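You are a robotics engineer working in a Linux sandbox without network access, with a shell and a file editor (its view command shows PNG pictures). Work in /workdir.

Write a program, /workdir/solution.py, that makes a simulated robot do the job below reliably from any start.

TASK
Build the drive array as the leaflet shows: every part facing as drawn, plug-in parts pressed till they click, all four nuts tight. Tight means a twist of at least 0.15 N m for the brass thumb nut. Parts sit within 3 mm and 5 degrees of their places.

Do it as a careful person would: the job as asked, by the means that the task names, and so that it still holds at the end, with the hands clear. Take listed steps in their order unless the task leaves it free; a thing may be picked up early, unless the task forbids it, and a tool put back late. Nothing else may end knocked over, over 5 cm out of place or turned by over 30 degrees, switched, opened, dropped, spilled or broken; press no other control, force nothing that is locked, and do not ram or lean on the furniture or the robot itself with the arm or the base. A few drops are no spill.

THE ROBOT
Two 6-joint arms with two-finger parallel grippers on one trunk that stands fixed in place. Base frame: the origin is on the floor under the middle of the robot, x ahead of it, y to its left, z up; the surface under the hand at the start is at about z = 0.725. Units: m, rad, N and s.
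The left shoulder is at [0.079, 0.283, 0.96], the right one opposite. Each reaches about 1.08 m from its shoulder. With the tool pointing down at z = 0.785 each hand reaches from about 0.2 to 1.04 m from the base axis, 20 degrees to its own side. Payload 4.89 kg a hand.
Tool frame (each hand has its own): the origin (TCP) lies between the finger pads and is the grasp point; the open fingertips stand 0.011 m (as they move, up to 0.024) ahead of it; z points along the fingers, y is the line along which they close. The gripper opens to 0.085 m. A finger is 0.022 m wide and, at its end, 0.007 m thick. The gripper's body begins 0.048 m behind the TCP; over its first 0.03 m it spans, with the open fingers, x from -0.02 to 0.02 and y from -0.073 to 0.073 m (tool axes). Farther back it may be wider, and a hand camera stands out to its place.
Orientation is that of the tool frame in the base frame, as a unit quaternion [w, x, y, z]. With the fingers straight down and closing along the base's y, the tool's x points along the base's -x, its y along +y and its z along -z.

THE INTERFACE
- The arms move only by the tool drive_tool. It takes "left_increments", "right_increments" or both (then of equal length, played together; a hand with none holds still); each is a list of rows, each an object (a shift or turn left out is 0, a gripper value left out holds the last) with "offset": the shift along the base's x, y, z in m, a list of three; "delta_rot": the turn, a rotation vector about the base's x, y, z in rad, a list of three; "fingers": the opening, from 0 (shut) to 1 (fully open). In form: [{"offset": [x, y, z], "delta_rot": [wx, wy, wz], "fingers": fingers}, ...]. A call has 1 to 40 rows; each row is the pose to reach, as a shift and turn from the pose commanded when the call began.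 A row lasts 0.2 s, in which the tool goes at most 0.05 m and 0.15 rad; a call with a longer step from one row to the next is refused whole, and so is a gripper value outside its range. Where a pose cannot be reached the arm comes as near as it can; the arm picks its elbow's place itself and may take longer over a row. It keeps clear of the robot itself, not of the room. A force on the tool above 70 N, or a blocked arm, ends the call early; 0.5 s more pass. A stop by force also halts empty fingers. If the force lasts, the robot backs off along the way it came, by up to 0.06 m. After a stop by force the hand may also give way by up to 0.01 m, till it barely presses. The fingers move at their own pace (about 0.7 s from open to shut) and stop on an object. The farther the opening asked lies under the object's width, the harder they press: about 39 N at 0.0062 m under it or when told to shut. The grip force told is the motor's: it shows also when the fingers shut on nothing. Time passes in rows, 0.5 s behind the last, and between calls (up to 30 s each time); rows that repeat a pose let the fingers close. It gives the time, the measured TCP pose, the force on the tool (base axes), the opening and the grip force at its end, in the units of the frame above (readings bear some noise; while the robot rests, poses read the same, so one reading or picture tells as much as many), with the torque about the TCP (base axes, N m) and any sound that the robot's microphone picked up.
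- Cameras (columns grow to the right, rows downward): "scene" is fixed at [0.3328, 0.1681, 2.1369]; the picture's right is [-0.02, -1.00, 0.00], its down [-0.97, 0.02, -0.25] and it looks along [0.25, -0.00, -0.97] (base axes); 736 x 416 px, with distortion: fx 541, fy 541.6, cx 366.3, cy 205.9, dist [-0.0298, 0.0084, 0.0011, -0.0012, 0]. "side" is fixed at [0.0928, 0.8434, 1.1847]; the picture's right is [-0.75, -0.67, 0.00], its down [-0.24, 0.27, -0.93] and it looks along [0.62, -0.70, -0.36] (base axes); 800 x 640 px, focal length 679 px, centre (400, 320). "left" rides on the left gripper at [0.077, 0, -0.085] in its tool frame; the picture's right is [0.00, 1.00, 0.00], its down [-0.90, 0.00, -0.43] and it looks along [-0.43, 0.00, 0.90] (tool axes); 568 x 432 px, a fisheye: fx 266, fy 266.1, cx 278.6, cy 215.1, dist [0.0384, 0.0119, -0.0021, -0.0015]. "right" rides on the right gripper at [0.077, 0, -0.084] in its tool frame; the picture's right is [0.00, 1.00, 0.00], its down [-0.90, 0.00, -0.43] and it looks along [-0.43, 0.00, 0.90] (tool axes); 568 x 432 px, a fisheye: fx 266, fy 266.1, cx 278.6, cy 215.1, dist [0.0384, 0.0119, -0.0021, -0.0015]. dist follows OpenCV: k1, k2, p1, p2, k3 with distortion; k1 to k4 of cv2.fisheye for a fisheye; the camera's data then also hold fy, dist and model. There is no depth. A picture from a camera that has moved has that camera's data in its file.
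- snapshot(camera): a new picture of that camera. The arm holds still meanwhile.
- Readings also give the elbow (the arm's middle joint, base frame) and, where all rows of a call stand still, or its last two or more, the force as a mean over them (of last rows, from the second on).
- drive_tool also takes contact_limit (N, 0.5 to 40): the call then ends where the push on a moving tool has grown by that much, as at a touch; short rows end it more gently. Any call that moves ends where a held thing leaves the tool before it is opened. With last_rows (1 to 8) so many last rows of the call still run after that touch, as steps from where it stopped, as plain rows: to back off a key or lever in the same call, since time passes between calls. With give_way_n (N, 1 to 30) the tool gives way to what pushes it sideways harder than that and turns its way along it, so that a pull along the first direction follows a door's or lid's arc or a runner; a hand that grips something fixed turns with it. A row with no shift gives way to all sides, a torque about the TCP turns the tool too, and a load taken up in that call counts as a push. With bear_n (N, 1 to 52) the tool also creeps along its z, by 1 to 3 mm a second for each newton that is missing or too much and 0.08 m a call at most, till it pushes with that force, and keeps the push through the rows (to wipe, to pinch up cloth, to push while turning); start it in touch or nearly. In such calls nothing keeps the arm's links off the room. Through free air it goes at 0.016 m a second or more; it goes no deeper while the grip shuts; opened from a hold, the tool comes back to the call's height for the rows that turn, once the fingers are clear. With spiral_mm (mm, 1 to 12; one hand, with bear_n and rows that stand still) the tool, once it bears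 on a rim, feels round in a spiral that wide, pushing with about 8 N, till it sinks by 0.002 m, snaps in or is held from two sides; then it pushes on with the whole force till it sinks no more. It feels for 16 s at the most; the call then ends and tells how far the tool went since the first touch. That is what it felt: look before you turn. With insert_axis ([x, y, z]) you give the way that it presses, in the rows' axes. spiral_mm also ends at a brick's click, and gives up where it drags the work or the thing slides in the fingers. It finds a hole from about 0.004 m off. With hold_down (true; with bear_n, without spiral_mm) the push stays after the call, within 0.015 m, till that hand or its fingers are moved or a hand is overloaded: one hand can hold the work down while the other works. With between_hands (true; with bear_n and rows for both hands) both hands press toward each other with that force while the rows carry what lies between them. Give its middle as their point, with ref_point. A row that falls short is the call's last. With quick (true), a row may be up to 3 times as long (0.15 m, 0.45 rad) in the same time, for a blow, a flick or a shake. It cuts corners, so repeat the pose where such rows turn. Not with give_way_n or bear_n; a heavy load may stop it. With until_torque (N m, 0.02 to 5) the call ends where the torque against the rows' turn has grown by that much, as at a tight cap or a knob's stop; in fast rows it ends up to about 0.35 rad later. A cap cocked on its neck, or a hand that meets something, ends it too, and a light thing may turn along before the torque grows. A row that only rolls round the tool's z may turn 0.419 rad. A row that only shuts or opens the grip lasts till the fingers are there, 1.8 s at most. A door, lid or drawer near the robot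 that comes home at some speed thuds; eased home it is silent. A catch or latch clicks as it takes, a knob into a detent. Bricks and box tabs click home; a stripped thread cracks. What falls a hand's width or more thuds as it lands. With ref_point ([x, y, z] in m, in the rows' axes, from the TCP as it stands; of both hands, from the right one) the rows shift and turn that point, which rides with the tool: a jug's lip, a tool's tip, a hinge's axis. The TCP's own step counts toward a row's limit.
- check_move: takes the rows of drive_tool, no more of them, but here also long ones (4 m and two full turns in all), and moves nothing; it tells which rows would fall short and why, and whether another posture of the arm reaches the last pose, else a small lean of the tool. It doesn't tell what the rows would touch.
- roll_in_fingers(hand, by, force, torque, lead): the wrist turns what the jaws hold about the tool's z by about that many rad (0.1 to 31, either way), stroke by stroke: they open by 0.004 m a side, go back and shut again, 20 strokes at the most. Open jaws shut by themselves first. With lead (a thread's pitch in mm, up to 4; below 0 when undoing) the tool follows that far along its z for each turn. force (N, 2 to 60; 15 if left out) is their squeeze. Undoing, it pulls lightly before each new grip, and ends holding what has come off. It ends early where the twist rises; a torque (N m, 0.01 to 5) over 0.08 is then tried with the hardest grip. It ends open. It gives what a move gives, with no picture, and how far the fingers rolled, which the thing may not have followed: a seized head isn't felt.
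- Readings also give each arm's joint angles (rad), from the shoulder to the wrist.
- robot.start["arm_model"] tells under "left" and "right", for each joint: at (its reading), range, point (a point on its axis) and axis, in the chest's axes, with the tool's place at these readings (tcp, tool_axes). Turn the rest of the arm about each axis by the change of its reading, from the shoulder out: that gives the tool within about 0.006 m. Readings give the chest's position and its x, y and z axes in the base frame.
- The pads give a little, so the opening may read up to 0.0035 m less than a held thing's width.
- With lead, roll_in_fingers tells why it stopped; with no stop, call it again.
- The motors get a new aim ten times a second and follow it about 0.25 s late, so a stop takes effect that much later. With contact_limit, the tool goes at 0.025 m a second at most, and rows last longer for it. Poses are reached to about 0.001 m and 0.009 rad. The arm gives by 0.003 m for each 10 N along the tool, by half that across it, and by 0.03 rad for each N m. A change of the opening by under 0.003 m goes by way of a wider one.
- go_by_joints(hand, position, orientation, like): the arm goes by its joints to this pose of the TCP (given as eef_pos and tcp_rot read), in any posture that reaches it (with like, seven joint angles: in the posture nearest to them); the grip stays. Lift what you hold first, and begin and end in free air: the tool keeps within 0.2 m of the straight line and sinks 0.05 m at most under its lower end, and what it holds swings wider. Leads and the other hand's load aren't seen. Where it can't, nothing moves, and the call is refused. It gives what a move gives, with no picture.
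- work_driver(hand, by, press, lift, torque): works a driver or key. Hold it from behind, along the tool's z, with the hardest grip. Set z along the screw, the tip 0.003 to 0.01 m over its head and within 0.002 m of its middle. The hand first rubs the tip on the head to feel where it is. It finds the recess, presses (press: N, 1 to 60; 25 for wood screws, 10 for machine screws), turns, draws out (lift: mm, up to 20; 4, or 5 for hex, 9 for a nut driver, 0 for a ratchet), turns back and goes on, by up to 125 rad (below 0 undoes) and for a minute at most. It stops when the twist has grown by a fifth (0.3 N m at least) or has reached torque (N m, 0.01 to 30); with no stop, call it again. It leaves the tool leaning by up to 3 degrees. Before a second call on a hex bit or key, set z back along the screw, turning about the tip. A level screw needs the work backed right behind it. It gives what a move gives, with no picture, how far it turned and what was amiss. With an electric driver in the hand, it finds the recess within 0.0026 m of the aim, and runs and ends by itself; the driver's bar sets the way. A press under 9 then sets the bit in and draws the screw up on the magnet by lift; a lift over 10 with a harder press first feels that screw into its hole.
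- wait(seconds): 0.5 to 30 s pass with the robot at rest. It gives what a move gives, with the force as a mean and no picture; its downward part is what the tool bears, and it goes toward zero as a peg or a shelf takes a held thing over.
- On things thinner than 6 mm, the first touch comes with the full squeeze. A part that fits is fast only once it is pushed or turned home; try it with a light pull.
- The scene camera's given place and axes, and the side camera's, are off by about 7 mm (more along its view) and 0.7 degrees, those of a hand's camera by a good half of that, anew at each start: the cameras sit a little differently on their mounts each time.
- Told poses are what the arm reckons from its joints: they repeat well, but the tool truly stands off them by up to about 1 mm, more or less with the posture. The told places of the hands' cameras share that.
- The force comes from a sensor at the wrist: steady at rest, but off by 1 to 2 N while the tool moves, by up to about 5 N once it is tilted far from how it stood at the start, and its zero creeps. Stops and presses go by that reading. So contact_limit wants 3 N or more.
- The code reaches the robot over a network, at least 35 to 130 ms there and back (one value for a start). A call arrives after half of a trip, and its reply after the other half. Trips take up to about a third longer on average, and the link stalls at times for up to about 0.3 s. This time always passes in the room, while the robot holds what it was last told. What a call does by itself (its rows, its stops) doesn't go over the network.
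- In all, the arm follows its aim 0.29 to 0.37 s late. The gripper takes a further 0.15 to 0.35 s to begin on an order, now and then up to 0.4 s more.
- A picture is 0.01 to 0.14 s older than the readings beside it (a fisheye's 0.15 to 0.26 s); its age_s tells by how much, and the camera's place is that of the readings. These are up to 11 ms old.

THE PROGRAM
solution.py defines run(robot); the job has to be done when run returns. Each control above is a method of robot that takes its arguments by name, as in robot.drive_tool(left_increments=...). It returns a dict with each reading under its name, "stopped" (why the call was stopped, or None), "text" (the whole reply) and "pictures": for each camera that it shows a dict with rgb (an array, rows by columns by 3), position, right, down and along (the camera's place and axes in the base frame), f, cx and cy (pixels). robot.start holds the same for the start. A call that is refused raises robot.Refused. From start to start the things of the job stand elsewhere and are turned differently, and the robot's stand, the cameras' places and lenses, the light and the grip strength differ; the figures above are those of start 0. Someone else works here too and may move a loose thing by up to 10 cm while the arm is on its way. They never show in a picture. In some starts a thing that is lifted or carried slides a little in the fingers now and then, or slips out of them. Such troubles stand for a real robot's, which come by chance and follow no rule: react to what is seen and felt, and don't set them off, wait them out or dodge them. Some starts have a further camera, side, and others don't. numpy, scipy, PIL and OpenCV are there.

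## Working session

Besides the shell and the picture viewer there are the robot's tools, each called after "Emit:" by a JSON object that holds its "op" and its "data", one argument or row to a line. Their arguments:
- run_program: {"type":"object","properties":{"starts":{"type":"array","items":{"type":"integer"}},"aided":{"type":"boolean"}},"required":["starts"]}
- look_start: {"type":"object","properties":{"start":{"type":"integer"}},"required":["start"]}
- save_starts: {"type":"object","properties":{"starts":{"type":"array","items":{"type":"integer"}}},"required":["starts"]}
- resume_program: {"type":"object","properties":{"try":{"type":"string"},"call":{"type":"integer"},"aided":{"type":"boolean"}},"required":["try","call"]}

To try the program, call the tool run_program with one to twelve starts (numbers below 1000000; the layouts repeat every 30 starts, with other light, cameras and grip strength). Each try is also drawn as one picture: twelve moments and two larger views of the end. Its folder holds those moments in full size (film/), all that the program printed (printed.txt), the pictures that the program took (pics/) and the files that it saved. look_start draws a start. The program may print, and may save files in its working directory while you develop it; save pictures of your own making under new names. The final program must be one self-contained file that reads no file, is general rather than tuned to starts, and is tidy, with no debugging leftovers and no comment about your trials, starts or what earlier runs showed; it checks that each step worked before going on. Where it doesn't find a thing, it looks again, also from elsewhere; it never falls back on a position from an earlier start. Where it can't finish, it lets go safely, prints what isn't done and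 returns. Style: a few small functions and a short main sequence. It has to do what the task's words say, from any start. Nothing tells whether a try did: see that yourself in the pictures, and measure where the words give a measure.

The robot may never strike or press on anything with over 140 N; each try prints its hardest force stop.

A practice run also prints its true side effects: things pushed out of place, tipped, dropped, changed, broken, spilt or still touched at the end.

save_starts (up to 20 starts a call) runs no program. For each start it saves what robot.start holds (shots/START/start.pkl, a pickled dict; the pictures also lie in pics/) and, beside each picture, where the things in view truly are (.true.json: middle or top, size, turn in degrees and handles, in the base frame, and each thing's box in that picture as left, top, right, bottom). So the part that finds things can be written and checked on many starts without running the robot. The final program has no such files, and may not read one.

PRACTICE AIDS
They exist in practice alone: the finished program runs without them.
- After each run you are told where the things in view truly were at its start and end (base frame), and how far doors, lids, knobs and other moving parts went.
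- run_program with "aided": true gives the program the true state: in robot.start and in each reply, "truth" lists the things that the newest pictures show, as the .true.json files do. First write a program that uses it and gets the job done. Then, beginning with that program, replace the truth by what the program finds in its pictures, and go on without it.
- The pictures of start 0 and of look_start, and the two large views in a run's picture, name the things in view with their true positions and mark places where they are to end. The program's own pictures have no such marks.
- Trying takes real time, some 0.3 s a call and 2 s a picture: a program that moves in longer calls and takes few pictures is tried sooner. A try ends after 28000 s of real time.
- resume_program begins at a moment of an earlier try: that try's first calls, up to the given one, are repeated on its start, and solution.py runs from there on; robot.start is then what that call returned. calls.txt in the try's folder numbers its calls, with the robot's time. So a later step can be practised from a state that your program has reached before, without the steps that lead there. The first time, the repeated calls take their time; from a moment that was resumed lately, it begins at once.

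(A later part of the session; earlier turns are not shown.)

```bash
cd /workdir; cat src/d_arm.py src/f_plan.py
```

```text
# ---------------------------------------------------------------- the arms

UPPER_ARM, FOREARM, WRIST_LINK, WRIST_OFFSET, HAND_LENGTH = 0.425, 0.392, 0.1, 0.134, 0.242
WIDE_OPEN, ROLL_LIMIT = 0.085, 2.9


def pointing_down(place, yaw):
    """The tool's pose with the fingers straight down; at yaw 0 the camera is on the robot's side."""
    return pose_of(place, yaw * Z) @ pose_of(turn=np.pi * Y)


def rod(start, end, width):
    """A square rod between two points, to keep clear of."""
    solid = box(0, 0, width, width, -width / 2, length(end - start) / MM + width / 2, UNSEEN)
    return Thing('arm', pose_of(start, swing_between(Z, unit(end - start))), shape=Model([solid]))


class Arm:
    """One arm: where it reaches, and how it is driven."""

    def __init__(self, robot, side):
        self.robot, self.side, self.inward = robot, side, -1 if side == 'left' else 1
        self.root = np.add(robot.start['chest position'], robot.start['arm_model'][side]['point'][0])
        self.mount, self.heard = None, ''
        self.held = self.grip = None  # the part in the hand, at the pose that it came from, and its grip
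        self.dropped = None  # a part that has got away, at the pose where it is likeliest
        self.read(robot.start)

    def read(self, reply):
        w, *xyz = reply[self.side + '_tcp_rot']
        self.pose = pose_of(reply[self.side + '_eef_pos'], Rotation.from_quat([*xyz, w]).as_rotvec())
        self.opening, self.squeeze = reply[self.side + '_opening'], reply[self.side + '_grasp_force']
        self.force = np.array(reply[self.side + '_wrist_force'])  # DBG

    def call(self, control, **arguments):
        try:
            reply = getattr(self.robot, control)(**arguments)
        except self.robot.Refused as refusal:
            raise Trouble(f'the {self.side} arm refused: {refusal}') from refusal
        self.read(reply)
        self.heard += reply['text']
        if self.held and ('left the tool' in reply['text'] or self.opening < self.grip.width / 3):
            fell_back = length((self.part.middle - self.held.middle)[:2]) < 0.015
            self.drop(self.held if fell_back else self.part, 'slipped out of the fingers')
        return reply

    def drop(self, part, how):
        """Notes that a part is not where it was meant to be, and ends the step."""
        self.held, self.dropped = None, Thing(part.kind, part.pose, fallen=True)
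        raise Trouble(f'the {part.kind} {how}')

    def wrist(self, pose):
        """The wrist's middle, the axis of the joint there, and the elbow's axis."""
        middle = pose[:3, 3] - HAND_LENGTH * pose[:3, 2]
        x, y, _ = middle - self.root
        pan = np.arctan2(y, x) - self.inward * np.arcsin(min(WRIST_OFFSET / np.hypot(x, y), 1))
        across = np.array([-np.sin(pan), np.cos(pan), 0])
        return middle, unit(np.cross(pose[:3, 2], across)), across

    def slack(self, pose):
        """How much farther the arm could stretch at this pose."""
        middle, axis, across = self.wrist(pose)
        end = middle - WRIST_LINK * axis - self.inward * WRIST_OFFSET * across
        return UPPER_ARM + FOREARM - length(end - self.root)

    def roll(self, pose):
        """The angle of the last joint, about the tool's z."""
        axis = self.wrist(pose)[1]
        return np.arctan2(axis @ pose[:3, 1], -axis @ pose[:3, 0])

    def reaches(self, pose, slack=0.006):
        return slack <= self.slack(pose) < 0.55 and abs(self.roll(pose)) < ROLL_LIMIT

    def above(self, pose, height=0.0):
        """The pose, raised, and drawn towards the shoulder as far as it then has to be."""
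        pose = shifted(pose, height * Z)
        while (missing := 0.004 - self.slack(pose)) > 0:
            inwards = unit((self.root - self.wrist(pose)[0]) * (1, 1, 0))
            pose = shifted(pose, (missing + MM) * inwards)
        return pose

    def body(self, pose, opening):
        """The wrist's links, the camera, the hand and what it holds, at this pose."""
        middle, axis, across = self.wrist(pose)
        knee = middle - WRIST_LINK * axis
        return [rod(middle, knee, 84), rod(knee, knee - self.inward * WRIST_OFFSET * across, 84),
                Thing('camera', pose, shape=CAMERA_BOX),
                Thing('hand', pose, shape=gripper(round(opening, 3))),
                *([self.held.at(pose @ inverse(self.grip.pose))] if self.held else [])]

    @property
    def part(self):
        """The held part, where it is now."""
        return self.held.at(self.pose @ inverse(self.grip.pose))

    def line(self, start, end, step=0.04):
        """Poses along a straight line; the wrist rolls the way round that its limits allow."""
        swing = swing_between(start[:3, 2], end[:3, 2])
        twist = turn_between(turned(start, swing), end) @ end[:3, 2]
        twist += 2 * np.pi * round((self.roll(end) - self.roll(start) - twist) / (2 * np.pi))
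        shift = end[:3, 3] - start[:3, 3]
        count = int(max(length(shift) / step, (length(swing) + abs(twist)) / 0.13)) + 1
        return [shifted(turned(start, t * swing), t * shift) @ pose_of(turn=t * twist * Z)
                for t in np.arange(1, count + 1) / count]

    def drive(self, poses, opening=None, **options):
        """Follows the poses; gives why it was stopped, if it was."""
        for first in range(0, len(poses), 22):
            rows = [{'offset': (pose - self.pose)[:3, 3].tolist(),
                     'delta_rot': turn_between(self.pose, pose).tolist()}
                    for pose in poses[first:first + 22]]
            if opening is not None:
                rows[0]['fingers'] = min(opening / WIDE_OPEN, 1)
            reply = self.call('drive_tool', **{self.side + '_increments': rows}, **options)
            if reply['stopped']:
                return reply['stopped']

    def route(self, start, way, step=0.04):
        """Poses within reach along straight lines through the given ones."""
        return [self.above(pose) for here, there in zip([start, *way], way)
                if not np.allclose(here, there, atol=1e-5) for pose in self.line(here, there, step)]

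    def follow(self, way, opening=None, step=0.04, **options):
        """Goes through the given poses. A short last row makes the arm land exactly."""
        *poses, goal = [self.pose, *self.route(self.pose, way, step)]
        back = (poses[-1] - goal)[:3, 3] if poses else np.zeros(3)
        landing = [shifted(goal, 3 * MM * unit(back))] if length(back) > 6 * MM else []
        return self.drive([*poses[1:], *landing, goal], opening, **options)

    def open_to(self, opening):
        self.drive([self.pose], opening)

    def view(self):
        picture = self.robot.snapshot(camera=self.side)['pictures'][self.side]
        return View(picture, self.mount, self.body(self.pose, self.opening)[3:])

# ---------------------------------------------------------------- planning

# The leaflet's steps in their order: each part, and where its underside ends up in the kit (mm).
SEATS = [('battery', 66.1, 64.1, 24), ('memory module', 64, -5.2, 25.5), ('memory module', 64, -26.2, 25.5),
         ('heat sink', 66.1, 28, 26.3), ('boot stick', 64, -69.6, 24), ('controller card', 64, -47.3, 26),
         ('fan', -65, 50, 24), ('fan', 3, 50, 24), ('dust filter', -38.2, -66.1, 24),
         *[('drive', x, -12, 28) for x in (-82, -54, -26, 2)], ('top plate', 0, 0, 136),
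         *[('nut', x, y, 139) for x, y in POSTS]]

# How far above its seat a part first meets the kit (mm), and the parts that click home.
MOUTHS = {'battery': 9, 'memory module': 17, 'heat sink': 6, 'boot stick': 12, 'controller card': 25,
          'fan': 28, 'dust filter': 28, 'drive': 39, 'top plate': 13, 'nut': 10}
CLICKING = ('battery', 'memory module', 'heat sink', 'boot stick', 'controller card', 'drive')

# How a thing may be gripped: the turn of the fingers (degrees from closing along its y), the
# width there, the height of the fingertips, the places along it, and how far aside (mm).
GRIPS = {
    'battery': [(0, 18, 11, (0, -8, 8), 0)],
    'memory module': [(0, 4, 21, (0, -10, 10), 0), (90, 68, 20, (0,), 0)],
    'heat sink': [(90, 40, 12, (0, -6, 6), 0), (0, 40, 12, (0, -6, 6), 0)],
    'boot stick': [(0, 8, 27, (0,), 0), (90, 17, 27, (0,), 0)],
    'controller card': [(0, 1.6, 42, (20,), 0)],
    'fan': [(0, 15, 44, (0, -10, 10), 0), (90, 60, 42, (0,), 0), (20, 24, 44, (0,), 0), (-20, 24, 44, (0,), 0)],
    'dust filter': [(0, 6, 41, (0, -18, 18, -30, 30), 0)],
    'drive': [(90, 9.5, 78, (0,), 0)],
    'top plate': [(0, 14, 14, (0,), 0)],
    'nut': [(turn, 22, 4, (0,), 0) for turn in range(0, 180, 30)],
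    'base': [(0, 9, 52, (-12, -40), -46.3)],
    'tray': [(90, 27, 12, (22,), 0), (0, 21, 12, (71, -71), 22), (0, 11, 11, (42,), -20)],
}
TILTS = (0, 0.2, -0.2, 0.4, -0.4, 0.6, -0.6, 0.8, -0.8, 1.0, -1.0)
ASKEW = 1.1  # the slant that counts for a grip which leaves in doubt how the part is turned

# How far what is too heavy to lift may be slid over the table, and the parts that may be set aside for it.
SLIDES = {'base': 0.16, 'tray': 0.045}
SMALL = ('battery', 'heat sink', 'nut', 'fan')

Grip = collections.namedtuple('Grip', 'pose width slant cost')
Plan = collections.namedtuple('Plan', 'thing slot arm grip opening goal release cost')


@functools.cache
def grips_from(*ways):
    """The tool's poses in an upright thing's frame, the plainest first; it tilts about the line of closing."""
    grips = []
    for turn, width, height, places, aside in ways:
        for along, tilt, flip in itertools.product(places, TILTS, (0, np.pi)):
            tips = pointing_down(np.array([along, aside, max(height, 3 + 11 * abs(np.sin(tilt)))]) * MM, flip)
            pose = tips @ pose_of(turn=tilt * Y) @ pose_of(-fingertip(width * MM) * Z)
            slant = abs(tilt) + (ASKEW if turn % 30 else 0)
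            cost = slant + abs(along - places[0]) / 80 + (width / 74) ** 2
            grips.append(Grip(pose_of(turn=np.radians(turn) * Z) @ pose, width * MM, slant, cost))
    return sorted(grips, key=lambda grip: grip.cost)


def lying_grips(part):
    """Grips for a part that has fallen over: across each level axis that fits between the fingers."""
    axes, size = part.pose[:3, :3].T, part.model.size
    for across in np.flatnonzero((abs(axes[:, 2]) < 0.2) & (size < 0.074)):
        width, span = size[across], (axes * size[:, None])[np.argmax(size * (np.arange(3) != across))]
        for share, tilt, flip in itertools.product((0, 0.28, -0.28), TILTS, (-np.pi / 2, np.pi / 2)):
            pad = pointing_down(part.middle + share * span, np.arctan2(*axes[across, 1::-1]) + flip)
            pose = pad @ pose_of(turn=tilt * Y) @ pose_of((0.005 * np.sign(tilt), 0, 0.006 - fingertip(width)))
            pose = shifted(pose, max(TABLE + MM - lowest([Thing('hand', pose, shape=gripper(width))]), 0) * Z)
            if gap(Thing('hand', pose, shape=gripper(width + 0.007)), [part]) > 0:
                slant = ASKEW + abs(tilt)
                yield Grip(inverse(part.pose) @ pose, width, slant, slant + abs(share) + (width / 74 / MM) ** 2)


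def grips_of(part):
    lying = lying_grips(part) if part.pose[2, 2] < 0.9 else []
    return [*grips_from(*GRIPS.get(part.kind, ())), *sorted(lying, key=lambda grip: grip.cost)]


def twins(thing):
    """The poses in which a part lies just as it does."""
    count = SYMMETRY.get(thing.kind, 1)
    return [thing.pose @ pose_of(turn=2 * np.pi * k / count * Z) for k in range(count)]


def upright(thing):
    return thing.pose[2, 2] > np.cos(0.07)


def apart_from(things, thing, slot):
    """The things, without a thing or without the part in one of its slots."""
    rest = [Thing(thing.kind, thing.pose, tuple(one for one in thing.load if one != slot))] if slot else []
    return [other for other in things if other is not thing] + rest


def keeps_off(pieces, obstacles, margin):
    return all(gap(piece, obstacles, margin) >= margin for piece in pieces)


def room_for(arm, part, grip, obstacles, rise=0.025):
    """How wide the fingers can open around a grip, and what its tightness costs; None if it won't do.

    The hand has to be able to rise straight up from there, by so much.
    """
    pose = part.pose @ grip.pose
    if pose[2, 2] > -0.5 or abs(pose[2, 1]) > 0.2:
        return None
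    if not (arm.reaches(pose) and arm.reaches(shifted(pose, rise * Z))):
        return None
    if lowest(arm.body(pose, grip.width)[:4]) < TABLE + MM / 2:
        return None
    drawn_in = (part.at(arm.above(pose, up) @ inverse(grip.pose)) for up in np.arange(0.03, 0.16, 0.02)
                if arm.slack(shifted(pose, up * Z)) < 0.004)
    if part.kind in SLIDES:
        obstacles = [*obstacles, part]
    elif not keeps_off(drawn_in, obstacles, 0.004):
        return None
    way, room = [arm.above(pose, up) for up in (0, 0.02, 0.045, 0.08)], None
    for spare, margin, cost in ((0.007, 0.001, 0.3), (0.011, 0.0025, 0.15), (0.018, 0.005, 0)):
        opening = min(grip.width + spare, WIDE_OPEN)
        if not keeps_off((piece for one in way for piece in arm.body(one, opening)[3::-1]), obstacles, margin):
            break
        room = opening, cost
    return room


def plan_move(arms, things, thing, slot, goals, steepest=np.inf, rise=0.025):
    """The best way to bring a part to one of the goals in one grip, or None. The first arm is preferred."""
    part, obstacles, best = thing.part(slot), apart_from(things, thing, slot), None
    for grip, (rank, arm) in itertools.product(grips_of(part), enumerate(arms)):
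        cost = grip.cost + 0.25 * rank
        if grip.slant > steepest or best and cost >= best.cost:
            continue
        reached = [goal for goal in goals if (goal @ grip.pose)[2, 2] < -0.5 and arm.reaches(goal @ grip.pose)]
        start = reached and room_for(arm, part, grip, obstacles)
        for goal in reached if start else ():
            total = cost + start[1] + 0.02 * abs(arm.roll(goal @ grip.pose))
            if (not best or total < best.cost) and (end := room_for(arm, part.at(goal), grip, obstacles, rise)):
                if not best or total + end[1] < best.cost:
                    best = Plan(thing, slot, arm, grip, start[0], goal, end[0], total + end[1])
    return best


def plan_fitting(arms, things, thing, slot, seated):
    """A way from a part's place straight into its seat. Small parts are stood up first.

    Nuts are turned, so their grip is upright.
    """
    if upright(thing) or thing.kind not in SMALL:
        steepest = 0 if seated.kind == 'nut' else 1 if upright(thing) else np.inf
        return plan_move(arms, things, thing, slot, twins(seated), steepest, max(MOUTHS[seated.kind] + 3, 25) * MM)


def plan_press(arms, things, seated):
    """An arm, and its pose with the shut fingertips on a seated part; their seam lies across the part."""
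    wide, _, high = seated.model.size / MM
    for grip in grips_from(*[(90, 0, high, (0,), aside) for aside in (0, -wide / 7, wide / 7)]):
        for arm in arms:
            if room_for(arm, seated, grip, things):
                return arm, seated.pose @ grip.pose
    raise Trouble(f'there is no room to press the {seated.kind}')


def able_arms(arms, things, thing, slot=None, steepest=np.inf):
    """The arms that can grip a part at all."""
    part, others = thing.part(slot), apart_from(things, thing, slot)
    grips = [grip for grip in grips_of(part) if grip.slant <= steepest]
    return [arm for arm in arms if any(room_for(arm, part, grip, others) for grip in grips)]


def stands_at(thing, spot, rests):
    return [stood(thing, spot, pose_of(turn=k * np.pi / 4 * Z) @ rest) for rest in rests for k in range(8)]


def plan_aside(arms, things, thing, spots, rests=RESTS[:1], onward=None):
    """A way to put a loose part on a free spot; if asked, so that there is a good plan onward from there."""
    others = apart_from(things, thing, None)
    able = able_arms(arms, things, thing)
    merits = np.array([gap(stood(thing, spot, rests[0]), others, 0.06) - 0.03 * length(spot - thing.middle)
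                       + 0.3 * min(0.1, *[arm.slack(pointing_down(spot, 0)) for arm in arms]) for spot in spots])
    for _ in range(5 if able else 0):
        spot = spots[merits.argmax()]
        merits[length(spots - spot, axis=1) < 0.06] = -np.inf
        stands = [one for one in stands_at(thing, spot, rests) if keeps_off([one], others, 0.015)]
        plans = [plan for one in stands if (plan := onward(one))] if onward else []
        for spare in (0.35, np.inf):
            if onward:
                stands = [plan.thing for plan in plans if plan.cost < min(one.cost for one in plans) + spare]
            if plan := plan_move(able, things, thing, None, [one.pose for one in stands]):
                return plan


def plan_regrip(arms, things, thing, spots, seated):
    """A way to put a loose part down so that it can go to its seat next, or else be stood up next."""
    others = apart_from(things, thing, None)

    def fitting(one):
        return plan_fitting(arms, others, one, None, seated)

    def righting(one):
        return plan_move(arms, others, one, None, [stand.pose for stand in stands_at(one, one.middle, RESTS[:1])])

    if thing.kind not in SMALL:
        return plan_aside(arms, things, thing, spots, RESTS[[thing.rest]], fitting)
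    return (plan_aside(arms, things, thing, spots, RESTS[:1], fitting)
            or plan_aside(arms, things, thing, spots, RESTS[1:5], righting))


def sweep_of(thing, goal):
    return [thing.at(shifted(thing.pose, share * (goal - thing.pose)[:3, 3])) for share in (0.25, 0.5, 0.75, 1)]


def in_the_way(thing, goal, other):
    """Whether a thing, slid to a goal, would come too near to another."""
    return not keeps_off(sweep_of(thing, goal), [other], min(0.008, gap(thing, [other]) - MM / 2))


def plan_slide(arms, things, thing, slid_so_far, serves, spots):
    """The least sliding after which a thing serves, or None. Small parts may be in its way."""
    others, limit = apart_from(things, thing, None), SLIDES.get(thing.kind, 0)
    shifts = table_grid((0, 0), limit, 0.01, -TABLE).reshape(-1, 3) @ thing.pose[:3, :3].T
    stocked = [(other, slot) for other in others if other.kind in HOLDS for slot in other.load
               if able_arms(arms, things, other, slot, 0)]
    best, least = None, np.inf
    for shift in sorted(shifts[length(shifts + slid_so_far, axis=1) <= limit], key=length):
        goal = shifted(thing.pose, shift)
        if length(shift) < least and length(spots - goal[:3, 3], axis=1).min() < 0.02:
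            blockers = [other for other in others if in_the_way(thing, goal, other)]
            cost = length(shift) + sum(0.02 if one.kind in SMALL else np.inf for one in blockers)
            rest, there = [other for other in others if other not in blockers], thing.at(goal)
            if cost < least and serves(there) and all(able_arms(arms, [there, *rest], *one, 0) for one in stocked):
                if plan := plan_move(arms, rest, thing, None, [goal]):
                    best, least = plan, cost
    return best
```

```bash
cd /workdir; cat src/g_bench.py src/h_steps.py src/z_main.py dbg.py
```

```text
# ---------------------------------------------------------------- the bench

CARRY_HEIGHT = TABLE + 0.175
LOOSE = ('tray', 'rack', 'top plate', 'heat sink', 'battery', *['fan'] * 2, *['nut'] * 4)

# Where the hand stands to look, in a thing's axes: x, y, z (m), and its turn (degrees).
AROUND_BASE = [(-.06, -.06, .19, 0), (-.07, 0, .19, 90), (0, .02, .19, 180), (.07, 0, .19, -90),
               (.06, -.06, .19, 0), (.16, -.1, .25, 0), (-.12, -.12, .25, 0)]
ALONG_TABLE = [[(-.36, -.06, .25, 0), (-.12, -.12, .25, 0), (.16, -.1, .25, 0), (.34, -.02, .25, 0)],
               [(.42, .04, .22, -70), (.2, -.12, .22, -70), (-.1, .04, .22, 180), (-.4, -.1, .22, 70)]]
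AROUND = [(0, -.1, .19, 0), (.06, 0, .19, 90), (0, .1, .19, 180)]


class Bench:
    """What is known of the things on the table, and the arms; the first is the one at work."""

    def __init__(self, robot):
        self.robot, self.arms = robot, [Arm(robot, 'left'), Arm(robot, 'right')]
        self.base = Thing('base', np.eye(4))
        self.things, self.missing = [], [Thing(kind, np.eye(4), HOLDS.get(kind, ())) for kind in LOOSE]
        self.spots = None  # places on the table top
        self.slid = collections.defaultdict(float)

    @property
    def arm(self):
        return self.arms[0]

    @property
    def tall(self):
        return [thing for thing in self.things if thing.kind in ('leaflet', 'wall')]

    def others(self, thing):
        return apart_from(self.things, thing, None)

    def use(self, arm):
        if arm is not self.arm:
            self.park()
            self.arms.reverse()

    def park(self):
        self.travel(pointing_down((0.33, -0.5 * self.arm.inward, 1.05), 0))

    def raised(self, pose):
        """The pose, so high that the hand and what it holds pass over everything."""
        return self.arm.above(pose, max(CARRY_HEIGHT - lowest(self.arm.body(pose, self.arm.opening)), 0))

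    def clear(self, poses):
        return all(gap(piece, self.tall) > 0.005 for pose in poses for piece in self.arm.body(pose, WIDE_OPEN))

    def go(self, way, opening=None, **options):
        if stopped := self.arm.follow(way, opening, **options):
            raise Trouble(f'the {self.arm.side} arm was stopped: {stopped}')

    def travel(self, goal, opening=None):
        """Goes up, across and down to a pose, by a way that keeps clear of the leaflet."""
        arm, way = self.arm, [goal]
        if length((goal - arm.pose)[:2, 3]) > 0.015 or length(turn_between(arm.pose, goal)) > 0.15:
            start, end = self.raised(arm.pose), self.raised(goal)
            for back in (0, 0.06, 0.12, 0.2):
                inwards = -back * self.base.pose[:3, 1]
                way = [start, shifted(start, inwards), shifted(end, inwards), end, goal]
                if self.clear(arm.route(start, way[1:4])):
                    break
        self.go(way, opening)

    def look_from(self, thing, places):
        """Pictures from places around a thing, as near to them as the arm can safely come."""
        arm, views = self.arm, []
        around = pose_of((*thing.middle[:2], TABLE), yaw_of(thing.pose) * Z)
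        for *place, turn in places:
            pose = self.raised(around @ pointing_down(place, np.radians(90 + turn)))
            pose = pose @ pose_of(turn=(np.clip(arm.roll(pose), -ROLL_LIMIT, ROLL_LIMIT) - arm.roll(pose)) * Z)
            while not self.clear([pose]):
                pose = arm.above(shifted(pose, -0.02 * self.base.pose[:3, 1]))
            self.travel(pose, None if arm.held else WIDE_OPEN)
            views.append(arm.view())
        return views


# ---------------------------------------------------------------- keeping track of things

def find_base(bench):
    """Parks both arms and finds the base from above, or else with the hands' cameras."""
    bench.use(bench.arms[1])
    bench.park()
    views = [View(bench.robot.snapshot(camera='scene')['pictures']['scene'])]
    for arm in [*bench.arms, None]:
        if found := find_all(bench.base, 1, views, [], (0.7, 0), 0.9):
            bench.base.pose = found[0].pose
            leaflet = find_leaflet(bench.base, views, np.linspace(-0.12, 0.12, 7))
            bench.things = [bench.base, leaflet, Thing('wall', bench.base.pose)]
            return
        if arm:
            bench.use(arm)
            bench.travel(pointing_down((0.6, -0.2 * arm.inward, 1.1), 0))
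            views = [arm.view()]
    raise Trouble('the base is not found')


def calibrate_arm(bench):
    """Looks at the base from all sides to learn how the hand's camera sits; gives the pictures."""
    base = bench.base
    for _ in range(3):
        views = bench.look_from(base, AROUND_BASE[:1])
        seen, sure = find_at(base, base.middle, views, [])
        note('first look at base', seen, sure)  # DBG
        if sure > SURE:
            base.pose = seen.pose
        views += bench.look_from(base, AROUND_BASE[1:])
        try:
            bench.arm.mount, seen = calibrate(views, base, [])
        except Trouble:
            base.pose = next(iter(find_all(base, 1, views, [], base.middle, 0.3)), base).pose
        else:
            base.pose = seen.pose
            note('calibrated', seen, txt(bench.arm.mount))  # DBG
            return views
    raise Trouble('the base is not seen well enough')


def enter_found(bench, thing, seen):
    thing.pose = seen.pose
    bench.missing.remove(thing)
    bench.things.append(thing)
    note('found', seen, true_of(seen))  # DBG


def take_stock(bench, views, centre, reach):
    """Looks for the missing things in the pictures."""
    for _, alike in itertools.groupby(list(bench.missing), key=lambda thing: (thing.kind, thing.fallen)):
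        alike = list(alike)
        for thing, seen in zip(alike, find_all(alike[0], len(alike), views, bench.things, centre, reach)):
            enter_found(bench, thing, seen)


def survey(bench):
    """Finds the base, calibrates each arm that reaches it, and finds the other things."""
    find_base(bench)
    base, leaflet, wall = bench.things
    offset = (inverse(base.pose) @ leaflet.pose)[0, 3]
    near = [arm for arm in bench.arms if length(arm.root - base.middle) < 1.12]
    for arm in sorted(near, key=lambda arm: -length(arm.root - base.middle)):
        bench.use(arm)
        views = calibrate_arm(bench)
    bench.arms = [arm for arm in bench.arms if arm in near]
    views += bench.look_from(base, ALONG_TABLE[0][::3] + ALONG_TABLE[1])
    leaflet.pose, wall.pose = find_leaflet(base, views, [offset]).pose, base.pose
    note('leaflet', txt(inverse(base.pose) @ leaflet.pose))  # DBG
    take_stock(bench, views, base.middle, 0.6)
    spots = carry(base.pose, table_grid((0, -0.2), 0.4, 0.025, -TABLE).reshape(-1, 3))
    bench.spots = spots[bare(spots, 0.04, views, bench.things) > 0.95]


def seek(bench, thing):
    """Looks for a missing thing where it last was, in a seat under that, around there, and all along the table."""
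    views = []
    if thing.pose[:3, 3].any():
        views = bench.look_from(thing, AROUND)
        seats = [bench.base.part(seat) for seat in SEATS if seat[0] == thing.kind and seat not in bench.base.load]
        for guess in [thing, *[thing.at(one.pose) for one in seats if length(one.middle - thing.middle) < 0.07]]:
            seen, sure = judged(guess, views, bench.things, on_table(0.01, 0.1), lead=25)
            note('guess', seen, sure)  # DBG
            if sure > SURE:
                return enter_found(bench, thing, seen)
        take_stock(bench, views, thing.middle, 0.18)
    for places in ALONG_TABLE:
        if thing in bench.missing:
            views += bench.look_from(bench.base, places)
            take_stock(bench, views, bench.base.middle, 0.6)
    if thing in bench.missing:
        raise Trouble(f'the {thing.kind} is not found')


def locate(bench, thing, views, leeway):
    """Corrects a thing's pose from pictures; seeks it anew if the last does not show it there."""
    freedoms = on_table(leeway, min(leeway / thing.model.radius, 0.3))[:2 if thing.kind == 'nut' else 3]
    others = bench.others(thing)
    seen = judged(thing, views, others, freedoms, lead=25)[0]
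    sure = refine(seen, views[-1:], others, freedoms / 4)[1] * np.sqrt(agreement(seen, views, others))
    note('locate', seen, round(sure, 2), 'by', txt(inverse(thing.pose) @ seen.pose))  # DBG
    if sure < 0.22:
        bench.things.remove(thing)
        bench.missing.insert(0, thing)
        bench.travel(bench.raised(bench.arm.pose))
        seek(bench, thing)
        raise Trouble(f'the {thing.kind} was not where it had been')
    thing.pose = seen.pose

# ---------------------------------------------------------------- handling

def grasp(bench, plan):
    """Looks at a part twice on the way down to it and shuts the fingers; True if they are on it."""
    arm, thing, grip, planned = plan.arm, plan.thing, plan.grip, plan.thing.part(plan.slot)
    target = planned.pose @ grip.pose
    bench.use(arm)
    views = bench.look_from(thing, AROUND[::2]) if thing.kind == 'fan' or thing.fallen else []
    bench.travel(bench.raised(target), plan.opening)
    for leeway, height in ((0.012, 0.04), (0.004, 0)):
        views.append(arm.view())
        if thing.fallen and thing.kind == 'nut' and not height:
            seen = settled(tumbled(thing, thing.middle, views, bench.others(thing)))
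            thing.pose = seen.pose if seen.pose[:3, 2] @ thing.pose[:3, 2] < 0.8 else thing.pose
        locate(bench, thing, views, leeway)
        part = thing.part(plan.slot)
        pose, others = part.pose @ grip.pose, apart_from(bench.things, thing, plan.slot)
        shift, turn = length((pose - target)[:3, 3]), length(turn_between(target, pose))
        if turn > 0.4 or shift + turn / 30 > 0.0015 and not room_for(arm, part, grip, others):
            raise Trouble(f'the {part.kind} needs another grip')
        if height:
            bench.go([arm.above(pose, height)])
    bench.go([pose], step=0.005, contact_limit=6)
    arm.open_to(0)
    say(arm, 'shut')  # DBG
    return any(abs(arm.opening - one.width) < min(0.003, one.width / 2) for one in [grip, *grips_of(part)])


def pick_up(bench, plan):
    """Takes a part into the hand. Closing centres it between the fingers; the rest of the miss stays."""
    gripped = grasp(bench, plan)
    arm, part = plan.arm, plan.thing.part(plan.slot)
    if plan.slot:
        plan.thing.load = tuple(slot for slot in plan.thing.load if slot != plan.slot)
    else:
        bench.things.remove(part)
    if not gripped:
        arm.open_to(plan.opening)
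        arm.drop(part, 'was missed by the fingers')
    miss = inverse(part.pose @ plan.grip.pose) @ arm.pose
    hold = plan.grip.pose @ pose_of(miss[:3, 3] * (1, 0, 1), turn_between(np.eye(4), miss) * Y)
    arm.held, arm.grip, arm.heard = part, plan.grip._replace(pose=hold), ''
    bench.go([shifted(arm.pose, 0.025 * Z)], step=0.005, contact_limit=25)


def let_go(bench, opening):
    """Opens the fingers and rises clear."""
    bench.arm.held = None
    bench.arm.open_to(opening)
    bench.go([shifted(bench.arm.pose, 0.02 * Z), bench.raised(bench.arm.pose)], step=0.02)


def height_over(arm, goal):
    return (arm.part.pose - goal)[2, 3]


def lower(arm, goal, mouth, near):
    """Lowers the held part to a goal. Where it stops farther off than near, it feels for the way in."""
    target = goal @ arm.grip.pose
    say(arm, 'over', goal)  # DBG
    arm.follow([shifted(target, (mouth + 3 * MM) * Z), shifted(target, -0.008 * Z)], step=0.003, contact_limit=4)
    say(arm, 'touch', goal)  # DBG
    if 'snap' not in arm.heard and height_over(arm, goal) > near:
        arm.drive([arm.pose] * 3, bear_n=10, spiral_mm=3, insert_axis=[0, 0, -1])
        say(arm, 'spiral', goal)  # DBG


def set_down(bench, goal, opening):
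    """Puts the held part down."""
    arm, part = bench.arm, bench.arm.held
    bench.travel(arm.above(goal @ arm.grip.pose, 0.04))
    lower(arm, goal, 0.016, 0.008)
    astray = height_over(arm, goal) > 0.008
    part.pose, part.fallen = goal, goal[2, 2] < 0.9 or arm.grip.slant >= ASKEW
    let_go(bench, opening)
    if astray:
        arm.drop(part, 'did not come down where it was meant to')
    bench.things.append(part)


def put_aside(bench, plan):
    pick_up(bench, plan)
    set_down(bench, plan.goal, plan.release)


def recover(bench):
    """After a step that went wrong: empties the hand, lifts it clear, and looks for what got away."""
    arm = bench.arm
    if arm.held:
        bench.travel(bench.raised(arm.pose))
        set_down(bench, arm.held.pose, min(arm.grip.width + 0.009, WIDE_OPEN))
    if arm.squeeze > 5:
        arm.open_to(arm.opening + 0.006)
    bench.travel(bench.raised(arm.pose))
    if part := arm.dropped:
        arm.dropped = None
        bench.missing.insert(0, part)
        seek(bench, part)


def drag(bench, plan):
    arm, thing = plan.arm, plan.thing
    if not grasp(bench, plan):
        let_go(bench, plan.opening)
        raise Trouble(f'the fingers missed the {thing.kind}')
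    start = arm.pose
    for _ in range(2):
        arm.follow([shifted(start, (plan.goal - thing.pose)[:3, 3] * (1, 1, 0))], step=0.008)
        say(arm, 'slid')  # DBG
    shift = (arm.pose - start)[:3, 3] * (1, 1, 0)
    thing.pose = shifted(thing.pose, shift)
    bench.slid[thing] += shift
    let_go(bench, plan.release)
    locate(bench, thing, [arm.view()], 0.012)


def clear_way(bench, thing, goal):
    """Sets aside the small parts in a thing's way, and those that it would hem in at its goal."""
    sweep = sweep_of(thing, goal)
    for part in [one for one in bench.things if one.kind in SMALL]:
        there = Thing(thing.kind, goal, tuple(SEATS) if (thing.kind, part.kind) == ('base', 'nut') else thing.load)
        if in_the_way(thing, goal, part) or not able_arms(bench.arms, [there, *bench.things], part):
            beside = [keeps_off([stood(part, spot, np.eye(4))], sweep, 0.06) for spot in bench.spots]
            if plan := plan_aside(bench.arms, bench.things, part, bench.spots[beside]):
                note('clear', part, txt(plan.goal))  # DBG
                put_aside(bench, plan)


def slide(bench, thing, serves):
    """Slides the base or the tray over the table till it serves; False if there is no way to."""
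    plan = plan_slide(bench.arms, bench.things, thing, bench.slid[thing], serves, bench.spots)
    if plan:
        note('slide', thing, (plan.goal - thing.pose)[:3, 3])  # DBG
        clear_way(bench, thing, plan.goal)
        drag(bench, plan)
    return bool(plan)


# ---------------------------------------------------------------- building

def posts_in_reach(bench, base, spare):
    return all(max(arm.slack(pointing_down(base.part(seat).pose[:3, 3] + 0.05 * Z, 0))
                   for arm in bench.arms) > spare for seat in SEATS[-len(POSTS):])


def make_room(bench):
    """Brings the posts into reach, and frees the parts that the hand cannot get at beside the kit."""
    base = bench.base
    stuck = [one for one in bench.things if one.kind in SMALL and not able_arms(bench.arms, bench.things, one)]
    if not (posts_in_reach(bench, base, 0.009) and keeps_off([base], stuck, 0.045)):
        slide(bench, base, lambda there: posts_in_reach(bench, there, 0.014) and keeps_off([there], stuck, 0.05))
    clear_way(bench, base, base.pose)


def sources(things, kind):
    """Where parts of a kind are that are not yet fitted: each a thing and its slot, or none."""
    return [(thing, slot) for thing in things if thing.kind != 'base'
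            for slot in (None, *thing.load) if thing.part(slot).kind == kind]


def hands_out(bench, others, slot, seated, tray):
    """Whether, with the tray there, one part can go to its seat and the others can be gripped."""
    return (all(able_arms(bench.arms, others, tray, one) for one in tray.load[::-1])
            and plan_fitting(bench.arms, others, tray, slot, seated))


def ease(bench, thing, slot, seated):
    """Slides a part's tray, or puts a loose part down anew, to bring it nearer to being fitted."""
    if slot:
        return slide(bench, thing, functools.partial(hands_out, bench, bench.others(thing), slot, seated))
    if plan := plan_regrip(bench.arms, bench.things, thing, bench.spots, seated):
        note('relay', thing, txt(plan.goal))  # DBG
        put_aside(bench, plan)
    return bool(plan)


def plan_seat(bench, seat):
    """A way to bring a part straight into a seat; where there is none, it makes one."""
    for _ in range(4):
        seated, found = bench.base.part(seat), sources(bench.things, seat[0])
        plans = [plan for source in found if (plan := plan_fitting(bench.arms, bench.things, *source, seated))]
        if plans:
            return min(plans, key=lambda plan: plan.cost)
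        if not any(ease(bench, *source, seated) for source in found):
            for thing in dict(found):
                locate(bench, thing, bench.look_from(thing, AROUND), 0.012)
            for thing, _ in sources(bench.missing, seat[0])[:1]:
                seek(bench, thing)
    raise Trouble(f'the {seat[0]} cannot be brought to its seat')


def hover(bench, place):
    """Brings the held part to just over its place in the base, looking at the base on the way."""
    arm, base, views = bench.arm, bench.base, []
    bench.travel(bench.raised(base.pose @ place @ arm.grip.pose))
    for leeway, height in ((0.008, 18), (0.003, 10)):
        if arm.held.kind != 'top plate':
            views.append(arm.view())
            locate(bench, base, views, leeway)
            in_hand(bench, views[-1])  # DBG
        over = shifted(base.pose @ place @ arm.grip.pose, (MOUTHS[arm.held.kind] + height) * MM * Z)
        if arm.follow([over], step=0.005, contact_limit=6):
            return bench.go([shifted(arm.pose, 0.005 * Z)])


def insert(bench, place):
    """Brings the held part into its seat, with a new look whenever it sticks at the mouth."""
    arm, kind = bench.arm, bench.arm.held.kind
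    mouth, near = MOUTHS[kind] * MM, -1 if kind in CLICKING else 0.0072 if kind == 'nut' else 0.0025
    for _ in range(3):
        arm.heard = ''
        hover(bench, place)
        lower(arm, bench.base.pose @ place, mouth, near)
        wedged = 0.007 if 'held from two sides' in arm.heard else 0.002
        if 'snap' in arm.heard or height_over(arm, bench.base.pose @ place) < 0.6 * mouth + wedged:
            return
        bench.go([shifted(arm.pose, 0.02 * Z)], step=0.01)
    raise Trouble(f'the {kind} does not go in')


def press_home(bench, seat):
    """Presses a part home with the fingertips, and feels whether it is down."""
    arm, pose = plan_press(bench.arms, bench.things, bench.base.part(seat))
    bench.use(arm)
    bench.travel(arm.above(pose, max(MOUTHS[seat[0]] * MM, 0.02)), 0)
    arm.heard = ''
    arm.follow([shifted(pose, 0.015 * Z), shifted(pose, -0.016 * Z)], step=0.002,
               contact_limit=35 if seat[0] in CLICKING else 8)
    height = gap(Thing('hand', arm.pose, shape=gripper(0)), [bench.base.part(seat)], 0.1)
    note('  poke rel', np.array([0, 0, round(height * 1000, 1)]), arm.force, 'snap' * ('snap' in arm.heard))  # DBG
    bench.go([shifted(arm.pose, 0.02 * Z), bench.raised(arm.pose)], step=0.02)
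    if 'snap' not in arm.heard and height > 0.0025:
        part = bench.base.part(seat)
        arm.drop(part.at(shifted(part.pose, height * Z)), 'does not go home')


def screw_down(bench, place):
    """Turns the held nut till it is tight."""
    arm = bench.arm
    for _ in range(6):
        text = arm.call('roll_in_fingers', hand=arm.side, by=31, torque=0.25, lead=1.0)['text']
        say(arm, 'rolled', bench.base.pose @ place)  # DBG
        if 'torque asked for' in text:
            return
    arm.drop(arm.part, 'does not get tight')


def fetch(bench, seat):
    """Fetches a part and puts it into its seat; True if it is heard or felt to be home."""
    base = bench.base
    if not base.load or not posts_in_reach(bench, base, 0.009):
        make_room(bench)
    plan = plan_seat(bench, seat)
    arm, place = plan.arm, inverse(base.pose) @ plan.goal
    note('=====', seat, arm.side, 'tilt', plan.grip.slant, 'width', plan.grip.width, plan.opening, plan.release, round(plan.cost, 2))  # DBG
    if seat[0] == 'top plate':
        bench.use(arm)
        locate(bench, base, bench.look_from(base, AROUND_BASE[:5:4]), 0.008)
    pick_up(bench, plan)
    insert(bench, place)
    home = 'snap' in arm.heard if seat[0] in CLICKING else height_over(arm, base.pose @ place) < 0.0025
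    if seat[0] == 'nut':
        screw_down(bench, place)
    let_go(bench, max(plan.release, arm.opening))
    return home or seat[0] == 'nut'


def fit_part(bench, seat):
    """Fills a seat. A part that has fallen into it only needs pressing."""
    goal = bench.base.part(seat)
    inside = [thing for thing, _ in sources(bench.things, seat[0]) if thing.kind != 'nut'
              and any(abs(pose - goal.pose).max() < 0.1 for pose in twins(thing))
              and length(thing.middle - goal.middle) < 0.004]
    if inside:
        bench.things.remove(inside[0])
    if inside or not fetch(bench, seat):
        press_home(bench, seat)
    seated(bench, seat)  # DBG
    bench.base.load += (seat,)


def persist(bench, step, *arguments):
    """Does a step; where it goes wrong, puts things in order and tries again."""
    for tried in range(7):
        try:
            if tried:
                recover(bench)
            return step(bench, *arguments)
        except Trouble as trouble:
            print(f'Trouble: {trouble}.')
            note('Trouble:', trouble)  # DBG
    raise Trouble('giving up')


def run(robot):
    bench = Bench(robot)
    try:
        persist(bench, survey)
        for seat in SEATS:
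            persist(bench, fit_part, seat)
    except Trouble:
        print('Not fitted:', ', '.join(seat[0] for seat in SEATS if seat not in bench.base.load))
    with contextlib.suppress(Trouble):
        persist(bench, Bench.park)


import pickle, time, re, traceback
LOG, SPY, NOTES = {}, [], []
def txt(p): return f"{np.round(p[:3,3]*1000,1)}{np.round(Rotation.from_matrix(p[:3,:3]).as_euler('ZYX',degrees=True),1)}".replace('  ',' ')
class Spy:
    def __init__(s,r): s.r=r; s.start=r.start; s.Refused=r.Refused; s.n=0; s.last=None; s.bench=None; s.truth=None
    def __getattr__(s,k):
        def f(**a):
            s.n+=1; r=getattr(s.r,k)(**a)
            if k=='snapshot':
                b=s.bench; arm=b.arm; s.truth=r.get('truth')
                LOG[s.n]=dict({k:v for k,v in r['pictures'][a['camera']].items() if k!='rgb'},camera=a['camera'],mount=arm.mount,tool=arm.pose,opening=arm.opening,held=arm.held and (arm.held.kind,arm.grip.pose),things=[(t.kind,t.pose,t.load) for t in b.things],truth=r.get('truth'))
            else:
                s.last=r
                if (r['stopped'] and 'as much as was asked' not in r['stopped']) or 'thud' in r['text'] or 'crack' in r['text']: note('!!',k,extra(r))
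            return r
        return f
def extra(r):
    e=' | '.join(l for l in r['text'].split('\n') if not l.startswith(('left','right','chest','time_s')))
    return re.sub(r"stopped in row (\d+) \(\w+ hand\): the force on the tool changed by as much as was asked; the commanded pose now lies on the row's line, as far along as the tool got",r'CONTACT\1',e)
def note(*a):
    def f(x):
        if isinstance(x,Thing): return f"{x.kind} {txt(x.pose)} "+','.join(f'{100*v:.0f}' for v in getattr(x,'parts',()))
        return str(np.round(x,4)) if isinstance(x,np.ndarray) else str(x)
    print(f'#{SPY[0].n if SPY else 0}',*map(f,a),file=NOTES[0] if NOTES else None,flush=True)
def say(arm,label,goal=None):
    if not SPY: return
    r=SPY[0].last
    note(' ',label,'rel '+txt(inverse(goal)@arm.part.pose) if goal is not None else txt(arm.pose),'F',arm.force,'open',round(arm.opening*1000,1),'grip',r[arm.side+'_grasp_force'],extra(r))
NAMES={'backup battery':'battery','copper heat sink':'heat sink','cooling fan':'fan','array drive':'drive','brass thumb nut':'nut'}
def true_of(part):
    c=[t for t in SPY[0].truth or [] if NAMES.get(t['name'],t['name'])==part.kind]
    if c:
        t=min(c,key=lambda t:length(np.array(t['centre'])-part.middle))
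        return f"true {np.round((np.array(t['centre'])-part.middle)@part.pose[:3,:3]*1000,1)} {(t['yaw']-np.degrees(yaw_of(part.pose))+90)%180-90:.0f} tilt {t['tilt']}"
    return ''
def in_hand(bench,view):
    if not SPY: return
    arm=bench.arm; part=arm.part; R=arm.pose[:3,:3]; hands=view.hands; view.hands=hands[:1]
    fr=np.array([[*(.004*R[:,0]),0,0,0],[*(.004*R[:,2]),0,0,0],[0,0,0,*(.06*R[:,1])]])
    seen,share=fit(part,[view],bench.things,fr); view.hands=hands
    note('   in hand',txt(inverse(part.pose)@seen.pose),round(share,2),true_of(part))
def seated(bench,seat):
    if not SPY: return
    v=bench.arm.view(); part=bench.base.part(seat)
    seen,share=refine(part,[v],bench.things,any_way(.003,.03))
    note('   seated',txt(inverse(part.pose)@seen.pose),round(share,2),round(agreement(part,[v],bench.things),2),true_of(part))
_run,_Bench=run,Bench
def Bench(robot):
    robot.bench=_Bench(robot); return robot.bench
Bench.park=_Bench.park
def run(robot):
    NOTES.append(open('notes.txt','w')); SPY.append(Spy(robot)); t=time.process_time()
    try: _run(SPY[0])
    except Exception: note(traceback.format_exc()); print(traceback.format_exc()[-300:])
    finally: pickle.dump(LOG,open('log.pkl','wb')); print('cpu',time.process_time()-t)
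```

```bash
cd /workdir; cat lg.py rv.py wb.py pl.py exp6.py; ls runs | tail -30; ls runs/014_start167 | head
```

```text
import re,sys,glob,numpy as np
def num(s): return np.array(s.replace('-',' -').replace('e -','e-').split(),float)
for d in sorted(glob.glob(f'runs/{sys.argv[1]}*')):
    f=d+'/notes.txt' if glob.glob(d+'/notes.txt') else d+'/printed.txt'
    print('\n'+d[5:],end=': ')
    for l in open(f):
        if m:=re.search(r"===== \('(\w+).*\) (\w)\w+ tilt (\S+) width (\S+)",l): print(f" | {m[1][:3]}{m[2].upper()}{abs(float(m[3])) or ''}",end='')
        elif m:=re.search(r'in hand.* true \[([^]]*)\] (\S+)(?: tilt (\S+))?',l):
            v=num(m[1])
            if 2.6<np.linalg.norm(v)<30 or (m[3] and float(m[3])>1 and np.linalg.norm(v)<30): print(f' H{v}T{m[3]}',end='')
        elif m:=re.search(r'^#\d+ +(touch|spiral|press|poke) rel \[([^]]*)\]',l): print(f" {m[1][0]}{num(m[2])[2]:.0f}{'*' if 'snap' in l else ''}",end='')
        elif m:=re.search(r'^#\d+ +rolled rel \[([^]]*)\]',l): print(f" r{num(m[1])[2]:.0f}{'*' if 'asked for' in l else ''}",end='')
        elif m:=re.search(r'seated.* true \[([^]]*)\] (\S+)',l):
            v=num(m[1])
            if 2.6<np.linalg.norm(v)<30: print(f' S{v}',end='')
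        elif m:=re.match(r'#(\d+) (slide|relay|clear) (\w+)',l): print(f' <{m[2]} {m[3]}>',end='')
        elif m:=re.match(r'(?:#(\d+) )?Trouble: (.*)',l): print(f' !{m[1] or ""}({m[2].replace("the ","")[:70]})',end='')
        elif 'thud' in l and '!!' in l: print(' THUD'+l.split()[0],end='')
        elif re.match(r'\w*Error|Not done|.*Refused',l): print(' '+l.strip()[:150],end='')
from dv import *
import glob,sys,core
def loadrun(d):
    d=glob.glob(f'runs/*{d}')[-1] if not d.startswith('runs') else d
    L=pickle.load(open(d+'/log.pkl','rb')); F=sorted(f for f in glob.glob(d+'/pics/*.png') if not f.split('/')[-1].startswith('000'))
    assert len(F)>=len(L),(len(F),len(L))
    for (n,p),f in zip(L.items(),F): p['file']=f
    return L
def V(L,n,mount=None):
    p=L[n]; p=dict(p,rgb=cv2.imread(p['file'])[...,::-1])
    if p['camera']=='scene': return View(p)
    if mount is None: mount=p['mount']
    if mount is None: mount=next((q['mount'] for q in L.values() if q['camera']==p['camera'] and q['mount'] is not None),None)
    hands=[Thing('hand',p['tool'],shape=gripper(round(p['opening'],3)))]
    if p['held']: hands.append(Thing(p['held'][0],p['tool']@inverse(p['held'][1])))
    return View(p,mount,hands)
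def TH(L,n): return [Thing(*t) for t in L[n]['things']]
def full(v,things=(),s=1): return overlay(v,things,s=s,box=(0,0,*v.image.shape[1::-1]))
from rv import *
import pl, why, map as mp
def bench_at(run,n):
    L=loadrun(run); n=min(L,key=lambda m:abs(m-n)); s=int(run.split('start')[1])%30
    b=pl.world(s); b.things=TH(L,n); b.base=next(t for t in b.things if t.kind=='base')
    g=table_grid((0,-.2),.4,.025,-TABLE).reshape(-1,3); b.spots=carry(b.base.pose,g[g[:,1]>-.2]); return L,b
import core,sys,time,pickle
from core import *
from tr import truth
B={0:(.814,.148),1:(.828,.104),2:(.817,.026),3:(.826,.161),4:(.714,-.507),5:(.932,.088),6:(.875,.082),7:(.833,.154),8:(.817,.192),9:(.821,.047),10:(.831,.106),11:(.825,.202),12:(.815,.156),13:(.809,.102),14:(.815,.142),15:(.806,.243),16:(.882,.046),17:(.806,.154),18:(.815,.147),19:(.883,.053),20:(.818,.21),21:(.822,.147),22:(.803,.045),23:(.812,.195),24:(.811,.254),25:(.829,.15),26:(.808,.149),27:(.816,.161),28:(.916,.104),29:(.828,.029)}
def P(x,y,yaw,z=TABLE): return pose_of((x,y,z),(0,0,np.radians(yaw)))
class R: pass
def world(s):
    r=R(); r.start=pickle.load(open(f'shots/{s}/start.pkl','rb')); b=core._Bench(r); base=b.base
    x,y=B[s]
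    if s!=4: x=round((x-.815)/.05)*.05+.815; y=round(y/.05)*.05
    base.pose=P(x,y,-135 if s==4 else -90); b.things=[base,Thing('wall',base.pose),Thing('leaflet',base.pose@pose_of((0,.126,0),1.016*X)@pose_of(.15*Y))]; parts=[]
    for t in truth(s):
        kind=NAMES.get(t['name'],t['name'])
        if kind not in SOLIDS: continue
        p=P(*t['centre'][:2],t['yaw'],t['foot_top_z'][0])
        if kind=='fan' and t['tilt']>3:
            p=pose_of(t['centre'],np.radians(t['yaw'])*Z)@pose_of(turn=np.radians(t['tilt'])*(X*(-1) if t['tilt']>30 else Y))@pose_of(-.03*Z)
        if not any(q.kind==kind and length(q.pose[:3,3]-p[:3,3])<.005 for q in parts): parts.append(Thing(kind,p))
    for kind in HOLDS:
        if kind=='tray':
            q=next(p for p in parts if p.kind in('dust filter','boot stick')); sl=next(x for x in HOLDS[kind] if x[0]==q.kind); p=q.pose@pose_of(-np.array(sl[1:])*MM)
        else:
            d=[p for p in parts if p.kind=='drive']; p=d[0].pose.copy(); p[:3,3]=np.mean([q.pose[:3,3] for q in d],0)-.008*Z
        b.things.append(Thing(kind,p,HOLDS[kind]))
    b.things+=[p for p in parts if p.kind in LOOSE]; b.missing=[]
    b.arms=[a for a in b.arms if length(a.root-base.middle)<1.12]
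    g=table_grid((0,-.2),.4,.025,-TABLE).reshape(-1,3); b.spots=carry(base.pose,g[g[:,1]>-.2])
    return b
out=[]
def take(b,plan):
    b.arms.sort(key=lambda a:a is not plan.arm)
    if plan.slot: plan.thing.load=tuple(s for s in plan.thing.load if s!=plan.slot)
    else: b.things.remove(plan.thing)
def aside(b,plan):
    b.arms.sort(key=lambda a:a is not plan.arm); plan.thing.pose=plan.goal; out.append(f'[{plan.thing.kind[:3]}{plan.arm.side[0].upper()}{plan.cost:.1f}]')
core.put_aside=aside; core.note=lambda *a:None
def drag(bench,plan):
    thing=plan.thing; bench.arms.sort(key=lambda a:a is not plan.arm)
    sh=(plan.goal-thing.pose)[:3,3]; bench.slid[thing]+=sh; out.append(f'<{thing.kind}{np.rint(sh@thing.pose[:3,:2]*1000)}{plan.arm.side[0].upper()}{plan.cost:.1f}>'); thing.pose=plan.goal
core.drag=drag
def nolook(*a): raise Trouble('x')
core._Bench.look_from=nolook
if __name__=='__main__':
  for s in map(int,sys.argv[1:]):
    b=world(s); out.clear(); t0=time.time()
    make_room(b)
    for seat in SEATS:
        if not sources(b.things,seat[0]): out.append('-')
        else:
            try: q=plan_seat(b,seat); take(b,q); out.append(f'{seat[0][:2]}{q.arm.side[0].upper()}{q.cost:.1f}')
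            except Trouble: out.append(f'**{seat[0][:6]}**')
            if seat[0]!='nut':
                try: a,p=plan_press(b.arms,b.things,b.base.part(seat)); t=np.arccos(-p[2,2]); out[-1]+=f'/p{a.side[0]}{t:.1f}' if t>.01 or a is not b.arm else ''
                except Trouble: out[-1]+='/**p'
        b.base.load+=(seat,)
    print(s,f'{time.time()-t0:.0f}s',' '.join(out),flush=True)

def screw_down(bench, place): pass
_pick_up, DONE = pick_up, set()
def pick_up(bench, plan):
    _pick_up(bench, plan); arm=plan.arm; n=len(bench.base.load)
    if n in (14,16) and n not in DONE and arm.held.kind=='nut':
        DONE.add(n); rng=np.random.default_rng(int(abs(arm.pose[0,3])*1e6))
        up=shifted(arm.pose,rng.uniform(.01,.03)*Z)
        for t in rng.permutation([.9,-.9]):
            q=up@pose_of(turn=t*Y)
            if arm.reaches(q) and keeps_off(arm.body(q,.04),bench.things,.01) and keeps_off(arm.body(up@pose_of(turn=t/2*Y),.04),bench.things,.01): bench.go([up,q]); break
        note('HOOK drop',arm.part); arm.open_to(.04); arm.open_to(0)
011_start136
011_start139
011_start148
012_start134
012_start151
012_start152
013_start0
013_start22
013_start24
013_start31
013_start33
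013_start34
013_start36
013_start37
013_start38
013_start42
013_start58
013_start9
014_start157
014_start158
014_start159
014_start160
014_start161
014_start163
014_start165
014_start167
014_start168
014_start170
014_start172
014_start174
calls.txt
film
film.png
log.pkl
notes.txt
pics
printed.txt
solution.py
```

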